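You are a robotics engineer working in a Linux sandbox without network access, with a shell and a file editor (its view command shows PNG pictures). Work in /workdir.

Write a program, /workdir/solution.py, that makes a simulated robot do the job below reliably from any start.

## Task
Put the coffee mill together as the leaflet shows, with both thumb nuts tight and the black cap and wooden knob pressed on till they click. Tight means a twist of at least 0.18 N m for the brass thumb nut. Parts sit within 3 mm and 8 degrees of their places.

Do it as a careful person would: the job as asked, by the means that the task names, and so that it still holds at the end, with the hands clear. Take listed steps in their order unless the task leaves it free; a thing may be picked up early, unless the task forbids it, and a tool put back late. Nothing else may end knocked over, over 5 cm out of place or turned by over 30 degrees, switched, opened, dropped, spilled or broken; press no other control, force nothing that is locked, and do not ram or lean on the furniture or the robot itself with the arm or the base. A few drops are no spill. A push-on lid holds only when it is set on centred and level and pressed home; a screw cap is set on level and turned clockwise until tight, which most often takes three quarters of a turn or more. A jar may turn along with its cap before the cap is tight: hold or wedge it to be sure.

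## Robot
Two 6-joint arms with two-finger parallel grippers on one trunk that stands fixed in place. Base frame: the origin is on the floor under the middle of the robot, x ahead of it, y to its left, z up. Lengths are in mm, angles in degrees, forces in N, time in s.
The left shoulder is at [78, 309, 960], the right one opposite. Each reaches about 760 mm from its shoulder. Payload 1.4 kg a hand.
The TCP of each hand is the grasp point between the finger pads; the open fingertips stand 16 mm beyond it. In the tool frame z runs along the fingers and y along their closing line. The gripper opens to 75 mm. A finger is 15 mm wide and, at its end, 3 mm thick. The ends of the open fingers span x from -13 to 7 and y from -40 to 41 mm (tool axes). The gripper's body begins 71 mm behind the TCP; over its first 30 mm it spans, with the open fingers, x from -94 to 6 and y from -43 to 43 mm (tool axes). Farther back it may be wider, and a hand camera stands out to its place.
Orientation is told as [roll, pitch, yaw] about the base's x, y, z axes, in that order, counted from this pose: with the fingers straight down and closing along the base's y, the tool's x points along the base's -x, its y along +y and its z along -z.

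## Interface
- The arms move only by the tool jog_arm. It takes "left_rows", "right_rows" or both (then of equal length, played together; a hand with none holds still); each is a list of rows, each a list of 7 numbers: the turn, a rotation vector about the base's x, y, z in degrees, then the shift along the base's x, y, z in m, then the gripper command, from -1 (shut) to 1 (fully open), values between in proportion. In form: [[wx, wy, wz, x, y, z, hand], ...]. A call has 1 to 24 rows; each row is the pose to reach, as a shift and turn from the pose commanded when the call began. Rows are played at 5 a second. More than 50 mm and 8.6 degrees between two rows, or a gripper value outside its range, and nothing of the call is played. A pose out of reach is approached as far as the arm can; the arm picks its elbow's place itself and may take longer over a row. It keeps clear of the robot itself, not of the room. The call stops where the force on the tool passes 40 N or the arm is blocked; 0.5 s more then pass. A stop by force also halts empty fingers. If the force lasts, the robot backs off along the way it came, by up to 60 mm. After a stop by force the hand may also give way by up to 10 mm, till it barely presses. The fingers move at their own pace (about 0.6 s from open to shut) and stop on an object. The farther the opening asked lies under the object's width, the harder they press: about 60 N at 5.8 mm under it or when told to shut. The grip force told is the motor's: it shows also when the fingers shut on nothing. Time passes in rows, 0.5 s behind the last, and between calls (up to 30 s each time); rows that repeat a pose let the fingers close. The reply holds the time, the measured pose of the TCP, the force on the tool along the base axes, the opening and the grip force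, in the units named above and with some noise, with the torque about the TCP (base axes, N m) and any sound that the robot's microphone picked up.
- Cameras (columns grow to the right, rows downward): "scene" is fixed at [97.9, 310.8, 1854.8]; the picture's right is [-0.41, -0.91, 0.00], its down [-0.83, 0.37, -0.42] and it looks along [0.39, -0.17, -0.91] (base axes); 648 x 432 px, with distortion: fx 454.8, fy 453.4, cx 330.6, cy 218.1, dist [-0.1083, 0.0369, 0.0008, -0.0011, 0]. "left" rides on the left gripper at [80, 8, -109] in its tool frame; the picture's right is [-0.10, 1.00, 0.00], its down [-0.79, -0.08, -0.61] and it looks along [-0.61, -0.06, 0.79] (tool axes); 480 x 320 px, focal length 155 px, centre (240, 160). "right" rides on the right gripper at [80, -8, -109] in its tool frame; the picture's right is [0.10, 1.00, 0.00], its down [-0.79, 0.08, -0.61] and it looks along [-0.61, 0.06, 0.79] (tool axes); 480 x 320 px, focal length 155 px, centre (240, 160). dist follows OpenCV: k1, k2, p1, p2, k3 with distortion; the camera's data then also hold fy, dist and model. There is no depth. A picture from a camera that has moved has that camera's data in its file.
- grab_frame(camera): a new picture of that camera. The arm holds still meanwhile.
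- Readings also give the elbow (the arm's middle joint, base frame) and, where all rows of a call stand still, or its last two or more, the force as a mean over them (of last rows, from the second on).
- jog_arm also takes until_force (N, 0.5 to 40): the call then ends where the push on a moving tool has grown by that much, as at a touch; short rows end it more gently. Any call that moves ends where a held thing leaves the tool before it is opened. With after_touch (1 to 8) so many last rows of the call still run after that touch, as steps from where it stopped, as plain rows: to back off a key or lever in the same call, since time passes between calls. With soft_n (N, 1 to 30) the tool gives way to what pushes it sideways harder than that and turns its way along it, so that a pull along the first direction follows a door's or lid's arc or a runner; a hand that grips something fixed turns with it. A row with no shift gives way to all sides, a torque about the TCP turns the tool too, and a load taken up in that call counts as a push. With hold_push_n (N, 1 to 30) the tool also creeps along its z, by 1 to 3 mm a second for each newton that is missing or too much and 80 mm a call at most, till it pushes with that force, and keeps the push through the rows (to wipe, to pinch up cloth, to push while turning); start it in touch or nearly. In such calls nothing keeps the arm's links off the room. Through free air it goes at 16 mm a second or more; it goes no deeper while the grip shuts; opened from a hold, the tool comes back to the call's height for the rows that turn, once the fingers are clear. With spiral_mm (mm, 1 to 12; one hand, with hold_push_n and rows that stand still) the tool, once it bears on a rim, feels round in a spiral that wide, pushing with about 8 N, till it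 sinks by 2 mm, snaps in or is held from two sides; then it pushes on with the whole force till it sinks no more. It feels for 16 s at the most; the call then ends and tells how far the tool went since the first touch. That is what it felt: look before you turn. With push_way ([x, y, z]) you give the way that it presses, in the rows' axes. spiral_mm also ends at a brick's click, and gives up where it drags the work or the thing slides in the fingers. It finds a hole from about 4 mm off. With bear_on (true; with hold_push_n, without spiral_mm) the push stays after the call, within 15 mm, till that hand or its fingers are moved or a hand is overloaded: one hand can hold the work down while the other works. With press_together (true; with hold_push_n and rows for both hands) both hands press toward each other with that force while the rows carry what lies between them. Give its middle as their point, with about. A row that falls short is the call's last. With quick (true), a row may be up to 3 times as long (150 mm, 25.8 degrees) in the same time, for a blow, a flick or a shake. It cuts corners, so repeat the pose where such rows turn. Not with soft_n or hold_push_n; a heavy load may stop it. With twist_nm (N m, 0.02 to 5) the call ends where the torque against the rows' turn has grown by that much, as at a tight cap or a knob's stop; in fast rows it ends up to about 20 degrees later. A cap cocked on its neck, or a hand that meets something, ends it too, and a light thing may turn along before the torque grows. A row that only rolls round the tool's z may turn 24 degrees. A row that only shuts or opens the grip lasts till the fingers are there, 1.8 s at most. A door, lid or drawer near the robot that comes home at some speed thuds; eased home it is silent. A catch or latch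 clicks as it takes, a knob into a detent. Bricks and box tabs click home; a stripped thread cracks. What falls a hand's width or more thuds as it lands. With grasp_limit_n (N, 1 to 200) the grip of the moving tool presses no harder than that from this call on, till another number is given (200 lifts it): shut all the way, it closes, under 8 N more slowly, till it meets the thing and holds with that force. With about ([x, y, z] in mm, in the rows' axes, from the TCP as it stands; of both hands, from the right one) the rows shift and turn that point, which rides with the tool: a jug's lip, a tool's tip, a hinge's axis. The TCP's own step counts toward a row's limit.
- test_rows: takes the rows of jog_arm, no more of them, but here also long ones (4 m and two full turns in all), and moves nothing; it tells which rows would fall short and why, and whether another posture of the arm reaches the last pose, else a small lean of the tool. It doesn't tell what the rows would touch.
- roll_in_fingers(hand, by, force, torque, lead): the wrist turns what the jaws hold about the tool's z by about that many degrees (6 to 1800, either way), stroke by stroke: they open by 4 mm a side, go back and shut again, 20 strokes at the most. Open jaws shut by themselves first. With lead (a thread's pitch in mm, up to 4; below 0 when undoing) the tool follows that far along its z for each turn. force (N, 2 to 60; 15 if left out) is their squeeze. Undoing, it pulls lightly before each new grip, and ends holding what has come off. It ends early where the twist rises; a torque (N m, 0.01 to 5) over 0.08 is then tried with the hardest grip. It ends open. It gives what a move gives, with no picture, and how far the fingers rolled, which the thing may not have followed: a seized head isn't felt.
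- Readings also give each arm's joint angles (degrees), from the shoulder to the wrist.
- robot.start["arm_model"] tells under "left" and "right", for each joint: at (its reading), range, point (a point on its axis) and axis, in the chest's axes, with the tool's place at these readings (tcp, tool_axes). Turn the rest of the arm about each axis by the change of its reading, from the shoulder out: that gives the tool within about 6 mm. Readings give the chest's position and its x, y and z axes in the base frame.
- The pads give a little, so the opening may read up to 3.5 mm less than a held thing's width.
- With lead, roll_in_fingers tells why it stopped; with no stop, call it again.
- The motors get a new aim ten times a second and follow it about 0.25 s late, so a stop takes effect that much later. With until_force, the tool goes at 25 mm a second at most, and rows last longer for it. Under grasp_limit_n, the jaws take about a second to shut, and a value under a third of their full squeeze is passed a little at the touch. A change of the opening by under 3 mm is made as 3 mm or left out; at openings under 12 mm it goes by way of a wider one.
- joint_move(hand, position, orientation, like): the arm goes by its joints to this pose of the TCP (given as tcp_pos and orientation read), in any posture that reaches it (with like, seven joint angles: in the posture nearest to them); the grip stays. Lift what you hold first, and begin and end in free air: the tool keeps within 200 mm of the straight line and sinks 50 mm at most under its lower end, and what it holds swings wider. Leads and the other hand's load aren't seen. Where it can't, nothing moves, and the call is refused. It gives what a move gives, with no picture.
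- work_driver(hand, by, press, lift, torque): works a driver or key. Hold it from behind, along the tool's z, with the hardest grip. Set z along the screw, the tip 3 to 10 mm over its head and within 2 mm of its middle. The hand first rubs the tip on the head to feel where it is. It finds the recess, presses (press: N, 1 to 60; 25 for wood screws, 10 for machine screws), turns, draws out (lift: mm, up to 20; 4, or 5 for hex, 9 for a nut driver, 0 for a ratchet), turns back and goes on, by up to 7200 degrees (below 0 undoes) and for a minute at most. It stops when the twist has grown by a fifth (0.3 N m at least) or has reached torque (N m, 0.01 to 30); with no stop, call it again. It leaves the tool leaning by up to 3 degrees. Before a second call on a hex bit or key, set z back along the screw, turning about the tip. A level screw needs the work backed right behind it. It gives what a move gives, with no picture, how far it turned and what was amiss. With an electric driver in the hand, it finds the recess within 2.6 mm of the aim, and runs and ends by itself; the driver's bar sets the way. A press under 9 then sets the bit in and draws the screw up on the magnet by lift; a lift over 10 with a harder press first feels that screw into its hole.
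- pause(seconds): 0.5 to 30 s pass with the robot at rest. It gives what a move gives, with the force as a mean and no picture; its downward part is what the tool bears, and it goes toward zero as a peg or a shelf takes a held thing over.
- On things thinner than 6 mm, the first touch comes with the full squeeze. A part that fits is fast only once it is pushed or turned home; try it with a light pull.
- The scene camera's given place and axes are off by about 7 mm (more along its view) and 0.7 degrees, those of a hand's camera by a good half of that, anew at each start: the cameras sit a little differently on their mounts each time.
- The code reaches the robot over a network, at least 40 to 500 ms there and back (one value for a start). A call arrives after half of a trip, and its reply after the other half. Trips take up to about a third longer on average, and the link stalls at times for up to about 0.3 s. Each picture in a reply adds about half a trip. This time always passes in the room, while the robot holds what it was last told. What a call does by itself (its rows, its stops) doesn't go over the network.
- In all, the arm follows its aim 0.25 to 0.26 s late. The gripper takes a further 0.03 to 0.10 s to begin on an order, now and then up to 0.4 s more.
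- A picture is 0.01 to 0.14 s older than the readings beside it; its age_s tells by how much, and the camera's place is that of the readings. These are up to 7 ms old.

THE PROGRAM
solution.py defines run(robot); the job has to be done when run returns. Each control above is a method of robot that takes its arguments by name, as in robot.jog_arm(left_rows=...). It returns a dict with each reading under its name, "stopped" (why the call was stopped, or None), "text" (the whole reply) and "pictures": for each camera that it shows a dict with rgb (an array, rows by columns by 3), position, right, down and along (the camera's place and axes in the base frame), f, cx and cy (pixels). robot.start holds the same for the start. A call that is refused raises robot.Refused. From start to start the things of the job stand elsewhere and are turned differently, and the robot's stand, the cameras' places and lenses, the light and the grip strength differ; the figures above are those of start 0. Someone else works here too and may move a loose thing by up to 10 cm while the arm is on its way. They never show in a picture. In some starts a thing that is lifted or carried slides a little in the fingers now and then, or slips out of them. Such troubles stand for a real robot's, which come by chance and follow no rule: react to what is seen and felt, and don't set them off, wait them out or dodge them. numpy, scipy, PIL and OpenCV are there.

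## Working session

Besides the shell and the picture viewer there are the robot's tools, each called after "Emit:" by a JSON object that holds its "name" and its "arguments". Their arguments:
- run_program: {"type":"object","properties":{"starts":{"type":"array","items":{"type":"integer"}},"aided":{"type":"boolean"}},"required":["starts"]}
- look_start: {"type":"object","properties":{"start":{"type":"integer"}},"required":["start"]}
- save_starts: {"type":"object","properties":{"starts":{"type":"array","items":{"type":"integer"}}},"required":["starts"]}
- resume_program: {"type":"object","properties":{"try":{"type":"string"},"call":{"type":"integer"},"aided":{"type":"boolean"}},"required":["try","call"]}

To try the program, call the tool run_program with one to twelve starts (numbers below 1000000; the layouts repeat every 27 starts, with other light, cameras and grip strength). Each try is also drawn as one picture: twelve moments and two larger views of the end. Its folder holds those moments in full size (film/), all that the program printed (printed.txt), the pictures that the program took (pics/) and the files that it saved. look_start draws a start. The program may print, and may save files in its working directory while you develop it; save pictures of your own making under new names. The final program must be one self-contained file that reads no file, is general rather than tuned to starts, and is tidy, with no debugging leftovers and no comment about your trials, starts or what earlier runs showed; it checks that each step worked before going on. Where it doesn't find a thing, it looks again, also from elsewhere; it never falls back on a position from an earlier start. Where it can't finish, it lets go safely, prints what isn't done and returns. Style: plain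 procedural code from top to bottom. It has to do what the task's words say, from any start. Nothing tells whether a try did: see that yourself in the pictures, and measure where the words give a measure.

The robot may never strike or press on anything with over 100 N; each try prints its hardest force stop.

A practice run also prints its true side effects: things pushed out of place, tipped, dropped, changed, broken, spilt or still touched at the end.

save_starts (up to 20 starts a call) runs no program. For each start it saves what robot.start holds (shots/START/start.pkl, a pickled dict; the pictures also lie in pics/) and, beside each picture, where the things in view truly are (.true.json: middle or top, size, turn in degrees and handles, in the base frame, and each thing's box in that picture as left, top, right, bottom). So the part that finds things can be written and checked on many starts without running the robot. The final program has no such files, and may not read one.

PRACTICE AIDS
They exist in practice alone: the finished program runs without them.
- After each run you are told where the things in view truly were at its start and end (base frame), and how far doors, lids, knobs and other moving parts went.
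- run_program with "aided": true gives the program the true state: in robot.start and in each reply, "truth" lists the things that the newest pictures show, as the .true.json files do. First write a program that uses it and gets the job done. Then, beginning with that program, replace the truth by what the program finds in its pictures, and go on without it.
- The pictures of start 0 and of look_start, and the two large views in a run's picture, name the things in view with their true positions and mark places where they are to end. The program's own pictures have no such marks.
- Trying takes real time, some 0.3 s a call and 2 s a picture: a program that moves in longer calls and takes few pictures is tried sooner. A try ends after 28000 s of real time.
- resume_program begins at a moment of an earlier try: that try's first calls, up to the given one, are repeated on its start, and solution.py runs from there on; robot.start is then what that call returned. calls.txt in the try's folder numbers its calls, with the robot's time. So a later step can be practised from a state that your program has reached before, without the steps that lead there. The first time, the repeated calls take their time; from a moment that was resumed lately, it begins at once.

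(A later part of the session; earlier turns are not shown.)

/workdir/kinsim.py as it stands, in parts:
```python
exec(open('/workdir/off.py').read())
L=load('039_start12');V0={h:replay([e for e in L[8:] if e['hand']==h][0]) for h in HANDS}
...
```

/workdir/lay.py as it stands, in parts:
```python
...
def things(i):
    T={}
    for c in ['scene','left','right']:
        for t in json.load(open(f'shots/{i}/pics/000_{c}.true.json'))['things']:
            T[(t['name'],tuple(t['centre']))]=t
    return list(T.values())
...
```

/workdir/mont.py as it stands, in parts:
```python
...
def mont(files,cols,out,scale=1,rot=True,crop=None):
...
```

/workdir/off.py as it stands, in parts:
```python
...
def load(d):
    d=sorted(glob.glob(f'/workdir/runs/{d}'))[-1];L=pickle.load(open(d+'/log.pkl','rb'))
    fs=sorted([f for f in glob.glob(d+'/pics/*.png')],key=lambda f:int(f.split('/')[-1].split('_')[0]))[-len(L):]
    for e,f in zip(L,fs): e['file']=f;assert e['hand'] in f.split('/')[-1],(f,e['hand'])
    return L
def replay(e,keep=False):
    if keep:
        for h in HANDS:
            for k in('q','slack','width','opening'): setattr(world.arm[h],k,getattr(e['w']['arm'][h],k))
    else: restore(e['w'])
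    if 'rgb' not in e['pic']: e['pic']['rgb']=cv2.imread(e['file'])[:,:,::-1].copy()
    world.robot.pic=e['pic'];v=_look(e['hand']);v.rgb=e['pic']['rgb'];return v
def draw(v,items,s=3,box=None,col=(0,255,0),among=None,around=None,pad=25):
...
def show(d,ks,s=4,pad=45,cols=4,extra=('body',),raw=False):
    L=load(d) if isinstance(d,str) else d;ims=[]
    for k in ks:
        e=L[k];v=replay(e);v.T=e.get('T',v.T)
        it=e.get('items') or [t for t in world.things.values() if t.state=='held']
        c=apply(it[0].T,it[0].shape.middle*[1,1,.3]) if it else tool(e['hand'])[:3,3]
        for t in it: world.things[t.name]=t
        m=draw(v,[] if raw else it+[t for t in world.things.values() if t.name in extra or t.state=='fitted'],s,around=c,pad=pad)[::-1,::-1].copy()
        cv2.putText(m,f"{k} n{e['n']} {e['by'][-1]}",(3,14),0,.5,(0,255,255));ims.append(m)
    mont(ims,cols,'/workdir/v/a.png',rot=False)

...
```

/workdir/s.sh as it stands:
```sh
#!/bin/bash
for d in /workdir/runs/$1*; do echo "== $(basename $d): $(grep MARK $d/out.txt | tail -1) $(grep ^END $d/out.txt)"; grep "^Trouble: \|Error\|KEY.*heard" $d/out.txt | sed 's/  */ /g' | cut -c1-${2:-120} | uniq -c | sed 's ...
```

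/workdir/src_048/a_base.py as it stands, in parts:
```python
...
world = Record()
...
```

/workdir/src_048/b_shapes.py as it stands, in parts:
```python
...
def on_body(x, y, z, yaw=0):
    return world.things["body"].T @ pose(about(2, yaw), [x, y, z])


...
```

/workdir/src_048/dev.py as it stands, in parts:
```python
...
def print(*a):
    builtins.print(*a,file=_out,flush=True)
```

Emit:
{"name": "run_program", "arguments": {"starts": [55,56,59,63,67,50,49,26,34,41], "aided": true}}

```text
start 55: the program ran to its end; ended at 3015 s after 1946 calls; force stops 0; side effects: none; picture: runs/048_start55/film.png
truly, at the start (base frame, mm): grounds drawer middle [552.0, -314.0, 761.0], turned -30.0 degrees; ring burr middle [588.0, 70.0, 749.0], turned -45.0 degrees; burr spindle middle [501.0, 229.0, 806.0], turned 134.0 degrees; bean hopper middle [437.0, -231.0, 763.0], turned -94.0 degrees; brass bush middle [498.0, 415.0, 749.0], turned -103.0 degrees; hopper lid middle [386.0, 195.0, 752.0], turned -54.0 degrees; grind dial middle [320.0, 39.0, 749.0], turned 33.0 degrees; mill crank middle [334.0, -196.0, 755.0], turned 42.0 degrees; brass thumb nut middle [279.0, -286.0, 749.0], turned 92.0 degrees; brass thumb nut middle [294.0, -79.0, 749.0], turned 150.0 degrees; black spindle cap middle [447.0, 338.0, 750.0], turned 144.0 degrees; wooden crank knob middle [451.0, -389.0, 754.0], turned 12.0 degrees; leaflet middle [610.0, 339.0, 888.0], turned -94.0 degrees
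truly, at the end (base frame, mm): grounds drawer middle [480.0, 1.0, 771.0], turned -92.0 degrees; bean hopper middle [496.0, 0.0, 841.0], turned -94.0 degrees; hopper lid middle [495.0, 0.0, 870.0], turned -77.0 degrees; grind dial middle [496.0, 0.0, 891.0], turned 25.0 degrees; mill crank middle [493.0, -48.0, 913.0], turned -94.0 degrees; brass thumb nut middle [492.0, -73.0, 832.0], turned -129.0 degrees; brass thumb nut middle [501.0, 74.0, 832.0], turned 142.0 degrees; black spindle cap middle [496.0, -1.0, 931.0], turned 108.0 degrees; wooden crank knob middle [489.0, -97.0, 922.0], turned -84.0 degrees; leaflet middle [610.0, 339.0, 888.0], turned -94.0 degrees

start 56: the program ran to its end; ended at 3516 s after 1894 calls; force stops 0; side effects: none; picture: runs/048_start56/film.png
truly, at the start (base frame, mm): grounds drawer middle [501.0, -382.0, 761.0], turned -102.0 degrees; ring burr middle [586.0, 5.0, 749.0], turned 74.0 degrees; burr spindle middle [351.0, 116.0, 806.0], turned 74.0 degrees; bean hopper middle [460.0, -222.0, 763.0], turned 48.0 degrees; brass bush middle [479.0, 320.0, 749.0], turned -90.0 degrees; hopper lid middle [355.0, 246.0, 752.0], turned -95.0 degrees; grind dial middle [338.0, 384.0, 749.0], turned -24.0 degrees; mill crank middle [304.0, -148.0, 755.0], turned -104.0 degrees; brass thumb nut middle [584.0, -240.0, 749.0], turned -168.0 degrees; brass thumb nut middle [340.0, -430.0, 749.0], turned -22.0 degrees; black spindle cap middle [427.0, 456.0, 750.0], turned 25.0 degrees; wooden crank knob middle [607.0, -101.0, 754.0], turned -84.0 degrees; leaflet middle [591.0, 380.0, 888.0], turned -92.0 degrees
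truly, at the end (base frame, mm): grounds drawer middle [486.0, 15.0, 771.0], turned -91.0 degrees; bean hopper middle [502.0, 15.0, 841.0], turned 89.0 degrees; hopper lid middle [502.0, 14.0, 870.0], turned -118.0 degrees; grind dial middle [502.0, 15.0, 891.0], turned -91.0 degrees; mill crank middle [501.0, -32.0, 913.0], turned -91.0 degrees; brass thumb nut middle [504.0, 89.0, 832.0], turned 135.0 degrees; brass thumb nut middle [501.0, -59.0, 832.0], turned 55.0 degrees; black spindle cap middle [502.0, 15.0, 930.0], turned -31.0 degrees; wooden crank knob middle [500.0, -82.0, 923.0], turned -131.0 degrees; leaflet middle [591.0, 380.0, 888.0], turned -92.0 degrees

start 59: the program ran to its end; ended at 3156 s after 1929 calls; force stops 0; side effects: none; picture: runs/048_start59/film.png
truly, at the start (base frame, mm): grounds drawer middle [374.0, -367.0, 761.0], turned -11.0 degrees; ring burr middle [449.0, 333.0, 749.0], turned -132.0 degrees; burr spindle middle [345.0, -13.0, 806.0], turned 133.0 degrees; bean hopper middle [500.0, -252.0, 763.0], turned -86.0 degrees; brass bush middle [603.0, 22.0, 749.0], turned 170.0 degrees; hopper lid middle [354.0, 142.0, 752.0], turned -82.0 degrees; grind dial middle [455.0, 219.0, 749.0], turned 84.0 degrees; mill crank middle [595.0, -155.0, 755.0], turned -93.0 degrees; brass thumb nut middle [415.0, -168.0, 749.0], turned 96.0 degrees; brass thumb nut middle [338.0, -96.0, 749.0], turned 124.0 degrees; black spindle cap middle [371.0, 445.0, 750.0], turned 97.0 degrees; wooden crank knob middle [297.0, -216.0, 754.0], turned 86.0 degrees; leaflet middle [598.0, 359.0, 888.0], turned -96.0 degrees; red tape gun middle [291.0, 792.0, 769.0], turned 7.0 degrees
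truly, at the end (base frame, mm): grounds drawer middle [493.0, 11.0, 771.0], turned -92.0 degrees; bean hopper middle [510.0, 10.0, 841.0], turned -93.0 degrees; hopper lid middle [510.0, 10.0, 870.0], turned -101.0 degrees; grind dial middle [509.0, 10.0, 891.0], turned 32.0 degrees; mill crank middle [507.0, -37.0, 913.0], turned -92.0 degrees; brass thumb nut middle [506.0, -63.0, 832.0], turned -36.0 degrees; brass thumb nut middle [514.0, 85.0, 832.0], turned 120.0 degrees; black spindle cap middle [509.0, 10.0, 931.0], turned 36.0 degrees; wooden crank knob middle [506.0, -87.0, 923.0], turned 106.0 degrees; leaflet middle [598.0, 359.0, 888.0], turned -96.0 degrees

start 63: the program ran to its end; ended at 3076 s after 2140 calls; force stops 0; side effects: none; picture: runs/048_start63/film.png
truly, at the start (base frame, mm): grounds drawer middle [422.0, -403.0, 761.0], turned -163.0 degrees; ring burr middle [406.0, 117.0, 749.0], turned -140.0 degrees; burr spindle middle [667.0, 86.0, 806.0], turned -170.0 degrees; bean hopper middle [541.0, -229.0, 763.0], turned -96.0 degrees; brass bush middle [342.0, 342.0, 749.0], turned -71.0 degrees; hopper lid middle [446.0, 316.0, 752.0], turned -92.0 degrees; grind dial middle [479.0, 440.0, 749.0], turned 79.0 degrees; mill crank middle [411.0, -36.0, 755.0], turned -152.0 degrees; brass thumb nut middle [656.0, 28.0, 749.0], turned 35.0 degrees; brass thumb nut middle [422.0, -113.0, 749.0], turned -160.0 degrees; black spindle cap middle [388.0, 486.0, 750.0], turned 42.0 degrees; wooden crank knob middle [663.0, -421.0, 754.0], turned -12.0 degrees; leaflet middle [629.0, 384.0, 888.0], turned -87.0 degrees; red tape gun middle [260.0, 792.0, 769.0], turned 13.0 degrees
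truly, at the end (base frame, mm): grounds drawer middle [531.0, 35.0, 771.0], turned -89.0 degrees; bean hopper middle [552.0, 35.0, 841.0], turned -87.0 degrees; hopper lid middle [552.0, 35.0, 870.0], turned -126.0 degrees; grind dial middle [553.0, 35.0, 891.0], turned 35.0 degrees; mill crank middle [555.0, -12.0, 913.0], turned -88.0 degrees; brass thumb nut middle [550.0, 109.0, 832.0], turned -20.0 degrees; brass thumb nut middle [557.0, -38.0, 832.0], turned -141.0 degrees; black spindle cap middle [553.0, 35.0, 930.0], turned -13.0 degrees; wooden crank knob middle [556.0, -62.0, 923.0], turned -85.0 degrees; leaflet middle [629.0, 384.0, 888.0], turned -87.0 degrees

start 67: the program ran to its end; ended at 3276 s after 2008 calls; force stops 0; side effects: none; picture: runs/048_start67/film.png
truly, at the start (base frame, mm): grounds drawer middle [474.0, -340.0, 761.0], turned 93.0 degrees; ring burr middle [617.0, 51.0, 749.0], turned -39.0 degrees; burr spindle middle [456.0, 306.0, 806.0], turned -135.0 degrees; bean hopper middle [493.0, -132.0, 763.0], turned -18.0 degrees; hopper lid middle [392.0, 486.0, 752.0], turned 104.0 degrees; grind dial middle [302.0, 400.0, 749.0], turned 64.0 degrees; mill crank middle [340.0, 89.0, 755.0], turned -71.0 degrees; brass thumb nut middle [582.0, -306.0, 749.0], turned -102.0 degrees; brass thumb nut middle [563.0, -249.0, 749.0], turned 83.0 degrees; black spindle cap middle [305.0, 496.0, 750.0], turned 63.0 degrees; wooden crank knob middle [320.0, -72.0, 754.0], turned 168.0 degrees; leaflet middle [554.0, 464.0, 888.0], turned -84.0 degrees
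truly, at the end (base frame, mm): grounds drawer middle [484.0, 109.0, 771.0], turned -83.0 degrees; bean hopper middle [499.0, 111.0, 841.0], turned -84.0 degrees; hopper lid middle [499.0, 112.0, 870.0], turned 51.0 degrees; grind dial middle [499.0, 111.0, 891.0], turned -24.0 degrees; mill crank middle [504.0, 64.0, 913.0], turned -84.0 degrees; brass thumb nut middle [508.0, 38.0, 832.0], turned -66.0 degrees; brass thumb nut middle [492.0, 185.0, 832.0], turned 100.0 degrees; black spindle cap middle [499.0, 110.0, 931.0], turned -2.0 degrees; wooden crank knob middle [509.0, 14.0, 923.0], turned -142.0 degrees; leaflet middle [554.0, 464.0, 888.0], turned -84.0 degrees

start 50: the program ran to its end; ended at 3790 s after 2375 calls; force stops 0; side effects: none; picture: runs/048_start50/film.png
truly, at the start (base frame, mm): grounds drawer middle [510.0, -428.0, 761.0], turned 179.0 degrees; ring burr middle [658.0, 73.0, 749.0], turned -173.0 degrees; burr spindle middle [533.0, 401.0, 806.0], turned 113.0 degrees; bean hopper middle [448.0, -132.0, 763.0], turned -41.0 degrees; brass bush middle [490.0, 32.0, 749.0], turned -147.0 degrees; hopper lid middle [498.0, 191.0, 752.0], turned 5.0 degrees; grind dial middle [403.0, 353.0, 749.0], turned 140.0 degrees; mill crank middle [613.0, -270.0, 755.0], turned 129.0 degrees; brass thumb nut middle [472.0, -303.0, 749.0], turned 1.0 degrees; brass thumb nut middle [424.0, -250.0, 749.0], turned -88.0 degrees; black spindle cap middle [396.0, 43.0, 750.0], turned -73.0 degrees; wooden crank knob middle [389.0, -485.0, 754.0], turned -117.0 degrees; leaflet middle [652.0, 348.0, 888.0], turned -94.0 degrees; red tape gun middle [330.0, 767.0, 769.0], turned 9.0 degrees
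truly, at the end (base frame, mm): grounds drawer middle [556.0, -7.0, 771.0], turned -90.0 degrees; bean hopper middle [573.0, -6.0, 841.0], turned -91.0 degrees; hopper lid middle [572.0, -7.0, 870.0], turned -21.0 degrees; grind dial middle [572.0, -6.0, 891.0], turned 142.0 degrees; mill crank middle [571.0, -54.0, 913.0], turned -91.0 degrees; brass thumb nut middle [571.0, -81.0, 832.0], turned 45.0 degrees; brass thumb nut middle [574.0, 67.0, 832.0], turned -88.0 degrees; black spindle cap middle [572.0, -7.0, 930.0], turned -72.0 degrees; wooden crank knob middle [570.0, -103.0, 923.0], turned -164.0 degrees; leaflet middle [652.0, 348.0, 888.0], turned -94.0 degrees; red tape gun middle [330.0, 767.0, 769.0], turned 9.0 degrees

start 49: the program ran to its end; ended at 2130 s after 1490 calls; force stops 0; side effects: none; picture: runs/048_start49/film.png
truly, at the start (base frame, mm): grounds drawer middle [601.0, -196.0, 761.0], turned -30.0 degrees; ring burr middle [449.0, 311.0, 749.0], turned -179.0 degrees; burr spindle middle [309.0, 504.0, 806.0], turned 14.0 degrees; bean hopper middle [362.0, 12.0, 763.0], turned -92.0 degrees; brass bush middle [425.0, 374.0, 749.0], turned 77.0 degrees; hopper lid middle [337.0, 197.0, 752.0], turned -98.0 degrees; grind dial middle [434.0, 549.0, 749.0], turned 41.0 degrees; mill crank middle [535.0, -95.0, 755.0], turned -12.0 degrees; brass thumb nut middle [446.0, -182.0, 749.0], turned -25.0 degrees; brass thumb nut middle [462.0, -360.0, 749.0], turned -171.0 degrees; black spindle cap middle [379.0, 279.0, 750.0], turned -175.0 degrees; wooden crank knob middle [351.0, -182.0, 754.0], turned 37.0 degrees; leaflet middle [584.0, 436.0, 888.0], turned -87.0 degrees
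truly, at the end (base frame, mm): grounds drawer middle [492.0, 91.0, 771.0], turned -87.0 degrees; bean hopper middle [508.0, 92.0, 841.0], turned -88.0 degrees; hopper lid middle [507.0, 92.0, 870.0], turned -117.0 degrees; grind dial middle [508.0, 91.0, 891.0], turned -31.0 degrees; mill crank middle [510.0, 44.0, 913.0], turned -88.0 degrees; brass thumb nut middle [506.0, 166.0, 832.0], turned -11.0 degrees; brass thumb nut middle [512.0, 18.0, 832.0], turned -116.0 degrees; black spindle cap middle [508.0, 90.0, 931.0], turned 165.0 degrees; wooden crank knob middle [511.0, -6.0, 922.0], turned -79.0 degrees; leaflet middle [584.0, 436.0, 888.0], turned -87.0 degrees

start 26: the program ran to its end; ended at 2560 s after 1856 calls; force stops 0; side effects: none; picture: runs/048_start26/film.png
truly, at the start (base frame, mm): grounds drawer middle [476.0, -481.0, 761.0], turned 136.0 degrees; ring burr middle [418.0, 418.0, 749.0], turned -89.0 degrees; burr spindle middle [378.0, 324.0, 806.0], turned -2.0 degrees; bean hopper middle [549.0, -336.0, 763.0], turned -22.0 degrees; brass bush middle [420.0, 153.0, 749.0], turned -90.0 degrees; hopper lid middle [391.0, -25.0, 752.0], turned 91.0 degrees; grind dial middle [345.0, 68.0, 749.0], turned 116.0 degrees; mill crank middle [363.0, -349.0, 755.0], turned -179.0 degrees; brass thumb nut middle [329.0, -416.0, 749.0], turned 143.0 degrees; brass thumb nut middle [585.0, -453.0, 749.0], turned -106.0 degrees; black spindle cap middle [368.0, 266.0, 750.0], turned 116.0 degrees; wooden crank knob middle [526.0, -225.0, 754.0], turned -79.0 degrees; leaflet middle [585.0, 337.0, 888.0], turned -99.0 degrees
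truly, at the end (base frame, mm): grounds drawer middle [500.0, -19.0, 771.0], turned -90.0 degrees; bean hopper middle [517.0, -19.0, 841.0], turned 89.0 degrees; hopper lid middle [517.0, -19.0, 870.0], turned 95.0 degrees; grind dial middle [517.0, -19.0, 891.0], turned 90.0 degrees; mill crank middle [514.0, -66.0, 913.0], turned -93.0 degrees; brass thumb nut middle [518.0, 55.0, 832.0], turned 95.0 degrees; brass thumb nut middle [515.0, -93.0, 832.0], turned -55.0 degrees; black spindle cap middle [517.0, -20.0, 930.0], turned 72.0 degrees; wooden crank knob middle [511.0, -116.0, 923.0], turned -150.0 degrees; leaflet middle [585.0, 337.0, 888.0], turned -99.0 degrees; red tape gun middle [273.0, 756.0, 769.0], turned 9.0 degrees

start 34: the program ran to its end; ended at 2489 s after 1710 calls; force stops 0; side effects: none; picture: runs/048_start34/film.png
truly, at the start (base frame, mm): grounds drawer middle [447.0, -289.0, 761.0], turned 7.0 degrees; ring burr middle [352.0, 529.0, 749.0], turned 115.0 degrees; burr spindle middle [434.0, 341.0, 806.0], turned -14.0 degrees; bean hopper middle [563.0, -21.0, 763.0], turned 163.0 degrees; brass bush middle [425.0, 287.0, 749.0], turned -153.0 degrees; hopper lid middle [495.0, 425.0, 752.0], turned 75.0 degrees; grind dial middle [477.0, 102.0, 749.0], turned -133.0 degrees; mill crank middle [582.0, -172.0, 755.0], turned 22.0 degrees; brass thumb nut middle [569.0, -255.0, 749.0], turned -135.0 degrees; brass thumb nut middle [433.0, -135.0, 749.0], turned -72.0 degrees; black spindle cap middle [438.0, 575.0, 750.0], turned -32.0 degrees; wooden crank knob middle [414.0, -29.0, 754.0], turned -141.0 degrees
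truly, at the end (base frame, mm): grounds drawer middle [553.0, 173.0, 771.0], turned -89.0 degrees; bean hopper middle [569.0, 173.0, 841.0], turned 90.0 degrees; hopper lid middle [569.0, 173.0, 870.0], turned 51.0 degrees; grind dial middle [570.0, 173.0, 891.0], turned -95.0 degrees; mill crank middle [570.0, 126.0, 913.0], turned -90.0 degrees; brass thumb nut middle [570.0, 99.0, 832.0], turned -106.0 degrees; brass thumb nut middle [570.0, 247.0, 832.0], turned -62.0 degrees; black spindle cap middle [570.0, 173.0, 930.0], turned -78.0 degrees; wooden crank knob middle [570.0, 76.0, 923.0], turned -140.0 degrees; leaflet middle [652.0, 527.0, 888.0], turned -93.0 degrees

start 41: the program ran to its end; ended at 3142 s after 1765 calls; force stops 0; side effects: none; picture: runs/048_start41/film.png
truly, at the start (base frame, mm): grounds drawer middle [432.0, -253.0, 761.0], turned -107.0 degrees; ring burr middle [458.0, 346.0, 749.0], turned -125.0 degrees; burr spindle middle [450.0, 449.0, 806.0], turned -18.0 degrees; bean hopper middle [335.0, 138.0, 763.0], turned -99.0 degrees; brass bush middle [457.0, 267.0, 749.0], turned 169.0 degrees; hopper lid middle [296.0, 305.0, 752.0], turned 75.0 degrees; grind dial middle [348.0, 618.0, 749.0], turned -101.0 degrees; mill crank middle [427.0, -132.0, 755.0], turned -165.0 degrees; brass thumb nut middle [546.0, -125.0, 749.0], turned 30.0 degrees; brass thumb nut middle [410.0, -15.0, 749.0], turned -39.0 degrees; black spindle cap middle [440.0, 515.0, 750.0], turned 54.0 degrees; wooden crank knob middle [564.0, -33.0, 754.0], turned 44.0 degrees; leaflet middle [582.0, 472.0, 888.0], turned -91.0 degrees
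truly, at the end (base frame, mm): grounds drawer middle [486.0, 110.0, 771.0], turned -92.0 degrees; bean hopper middle [501.0, 111.0, 841.0], turned -92.0 degrees; hopper lid middle [501.0, 110.0, 870.0], turned 63.0 degrees; grind dial middle [501.0, 110.0, 891.0], turned -150.0 degrees; mill crank middle [499.0, 63.0, 913.0], turned -93.0 degrees; brass thumb nut middle [499.0, 36.0, 832.0], turned 55.0 degrees; brass thumb nut middle [504.0, 184.0, 832.0], turned -80.0 degrees; black spindle cap middle [501.0, 110.0, 930.0], turned -1.0 degrees; wooden crank knob middle [496.0, 13.0, 923.0], turned 148.0 degrees; leaflet middle [582.0, 472.0, 888.0], turned -91.0 degrees
```

```bash
cd /workdir; ./s.sh 048; grep -H "^ push" runs/048*/out.txt | sed 's/  */ /g;s/runs.048_//;s/.out.txt//' | cut -c1-150; python - <<'E'
import pickle
L=pickle.load(open('/workdir/runs/048_start63/log.pkl','rb'));last=None
for k,e in enumerate(L):
    for t in e['truth'] or []:
        if 'drawer' in t['name'] and t['centre']!=last and t['centre'][0]>480: last=t['centre'];print(k,e['n'],e['by'],last)
E
```

```text
== 048_start26: MARK knob 1855 END 2253 95
 1 Trouble: the drawer is not home
 1  KEY 1749 heard snap
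 1  KEY 1834 heard snap
 1 Trouble: the knob is not home yet
== 048_start34: MARK knob 1708 END 2194 102
 1 Trouble: the bush is not home yet
 1 Trouble: the fingers missed the dial
 1  KEY 1613 heard snap
 1  KEY 1689 heard snap
== 048_start41: MARK knob 1764 END 2698 102
 1 Trouble: the drawer is no longer where it was
 1  KEY 1647 heard snap
 1  KEY 1745 heard snap
== 048_start49: MARK knob 1489 END 1928 89
 1  KEY 1393 heard snap
 1  KEY 1470 heard snap
== 048_start50: MARK knob 2373 END 3436 226
 1 Trouble: the left arm has no clear way
 1  KEY 2255 heard snap
 1  KEY 2361 heard snap
== 048_start55: MARK knob 1945 END 2828 169
 2 Trouble: the bush is not home yet
 1  KEY 1802 heard snap
 1  KEY 1926 heard snap
== 048_start56: MARK knob 1893 END 3120 155
 1  KEY 1789 heard snap
 1  KEY 1872 heard snap
 1 Trouble: the knob is not home yet
== 048_start59: MARK knob 1927 END 2672 199
 1 Trouble: the right arm was stopped: stopped in row 6 (right hand): the held thing left the tool; the commanded pose is n
 1  KEY 1791 heard snap
 1  KEY 1813 heard thud
 1 Trouble: the right arm was stopped: stopped in row 21 (right hand): the held thing left the tool; the commanded pose is 
 1  KEY 1913 heard snap
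== 048_start63: MARK knob 2139 END 2907 138
 1 Trouble: the bush does not go on
 1  KEY 2046 heard snap
 1  KEY 2120 heard snap
== 048_start67: MARK knob 2007 END 2946 326
 1 Trouble: the left arm was stopped: stopped in row 6 (left hand): the held thing left the tool; the commanded pose is now
 1 Trouble: the left arm was stopped: stopped in row 5 (left hand): the held thing left the tool; the commanded pose is now
 1  KEY 763 heard thud
 1 Trouble: the left arm was stopped: stopped in row 6 (left hand): the held thing left the tool; the commanded pose is now
 1  KEY 1898 heard snap
 1  KEY 1994 heard snap
start26: push 0.53 [ 0.62 -5.28 -0.04 -45.11 1.21 0.15] [([452.0, -16.0, 770.0], -92.0, 5, 5.0)]
start26: push 0.50 [ 0.04 0.08 1.09 -10.21 -0.34 -0.34] [([489.0, -19.0, 771.0], -90.0, 0, 10.0)]
start26: push 0.52 [ 0.29 -0.12 0.65 -5.66 -0.48 -0.01] [([500.0, -19.0, 771.0], -90.0, 0, 10.0)]
start26: push 0.49 [ 0.3 -0.05 0.83 -6.18 -0.34 -0.19] [([499.0, -19.0, 771.0], -90.0, 0, 10.0)]
start26: push 0.49 [ 0.42 0.28 0.82 -7.17 -0.24 -0.06] [([499.0, -19.0, 771.0], -90.0, 0, 10.0)]
start26: push 0.46 [ 0.62 0.05 0.54 -6.37 -0.46 -0.33] [([499.0, -19.0, 771.0], -90.0, 0, 10.0)]
start26: push 0.46 [ 0.8 0.23 0.48 -5.61 -0.45 0.02] [([500.0, -19.0, 771.0], -90.0, 0, 10.0)]
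start26: push 0.47 [ 0.03 -0.33 0.76 1.47 -0.62 -0.2 ] [([500.0, -19.0, 771.0], -90.0, 0, 10.0)]
start34: push 0.52 [ -0.4 -4.85 -0.43 -46.14 -0.31 -0.08] [([505.0, 173.0, 770.0], -91.0, 5, 4.0)]
start34: push 0.50 [-0.35 0.2 0.2 -0.25 0.77 0.16] [([553.0, 173.0, 771.0], -89.0, 0, 10.0)]
start41: push 0.51 [ -0.01 -5.23 0.15 -44.42 2.34 -0.04] [([438.0, 112.0, 770.0], -93.0, 5, 5.0)]
start41: push 0.49 [ 0.12 -0.33 0.38 1.53 0.15 -0.23] [([486.0, 110.0, 771.0], -92.0, 0, 10.0)]
start49: push 0.58 [ 0.59 -5.05 -0.29 -47.34 -1.81 -0.14] [([443.0, 90.0, 770.0], -88.0, 5, 4.0)]
start49: push 0.53 [ 0.09 -0.15 0.97 1.04 -0.08 -0.15] [([492.0, 91.0, 771.0], -87.0, 0, 10.0)]
start50: push 0.55 [ 0.18 -4.91 0.31 -44.82 1.67 0.01] [([509.0, -5.0, 770.0], -92.0, 5, 5.0)]
start50: push 0.57 [ -0.18 0.1 1.27 -10.27 -0.44 -0.27] [([546.0, -7.0, 771.0], -90.0, 0, 10.0)]
start50: push 0.62 [-0.26 -0.29 1.07 0.29 -0.53 -0.28] [([556.0, -7.0, 771.0], -90.0, 0, 10.0)]
start55: push 0.55 [ -0.1 -5.28 0.15 -43.22 2.56 -0.23] [([434.0, 4.0, 770.0], -93.0, 5, 5.0)]
start55: push 0.52 [ 0.11 -0.18 0.93 0.73 -0.22 0.08] [([480.0, 1.0, 771.0], -92.0, 0, 10.0)]
start56: push 0.48 [ 0.22 -5.31 0.24 -44.97 0.9 0.12] [([438.0, 17.0, 770.0], -91.0, 5, 5.0)]
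start56: push 0.49 [-0.2 -0.11 -0.23 0.79 -0.01 0.04] [([486.0, 15.0, 771.0], -91.0, 0, 10.0)]
start59: push 0.53 [ 0.5 -5.07 -1.04 -43.81 1.49 0.02] [([446.0, 14.0, 770.0], -94.0, 5, 5.0)]
start59: push 0.58 [ 0.23 -0.13 1.41 -9. -0.23 -0.27] [([483.0, 12.0, 771.0], -91.0, 0, 10.0)]
start59: push 0.59 [-0.09 -0.22 1.23 0.21 -0.5 -0.2 ] [([493.0, 11.0, 771.0], -92.0, 0, 10.0)]
start63: push 0.37 [ -1.11 -5.03 -0.58 -44.5 -1.26 -0.26] [([489.0, 32.0, 770.0], -88.0, 5, 5.0)]
start63: push 0.43 [ 0.3 -0.64 -0.81 -0.03 0.52 -0.68] [([531.0, 35.0, 771.0], -89.0, 0, 10.0)]
start67: push 0.58 [ 0.87 -5.13 0.13 -45.46 -5.2 0.16] [([436.0, 105.0, 770.0], -84.0, 5, 5.0)]
start67: push 0.56 [ 0.46 -0.17 1.19 1.12 0.3 -0.15] [([484.0, 109.0, 771.0], -83.0, 0, 10.0)]
124 463 ['install', 'start_drawer', 'measure'] [491.0, 32.0, 772.0]
126 470 ['persist', 'install', 'push_drawer'] [489.0, 32.0, 770.0]
130 479 ['persist', 'install', 'push_drawer'] [531.0, 35.0, 771.0]
```

View /workdir/runs/048_start63/film.png

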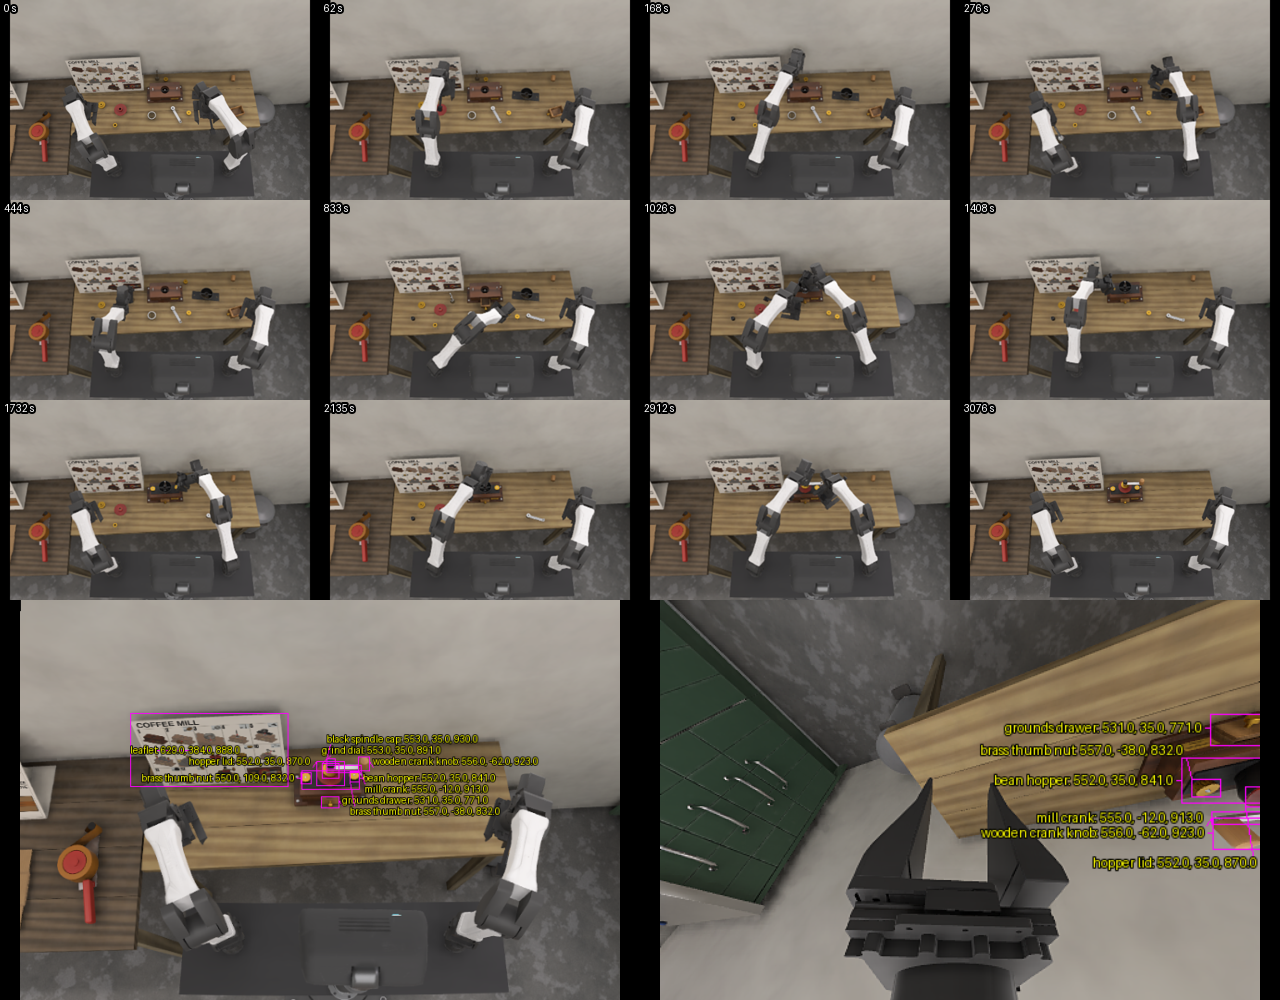

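```bash
cd /workdir && cat > t9.py <<'E'
exec(open('/workdir/off.py').read())
ims=[]
for d,js in (('048_start63',(2,3)),('048_start26',(4,5)),('048_start50',(4,5))):
    L=load(d);ks=[k for k,e in enumerate(L) if 'push_drawer' in e['by'] and 'items' in e]
    for j in js:
        e=L[ks[j]];v=replay(e);v.T=e['T'];it=e['items'][0];world.things['drawer']=it
        c=on_body(-52,0,30)[:3,3]
        ims.append(draw(v,[it],6,around=c,pad=42)[::-1,::-1].copy())
mont(ims,3,'/workdir/v/a.png',rot=False)
E
python t9.py
```

```text
(no output)
```

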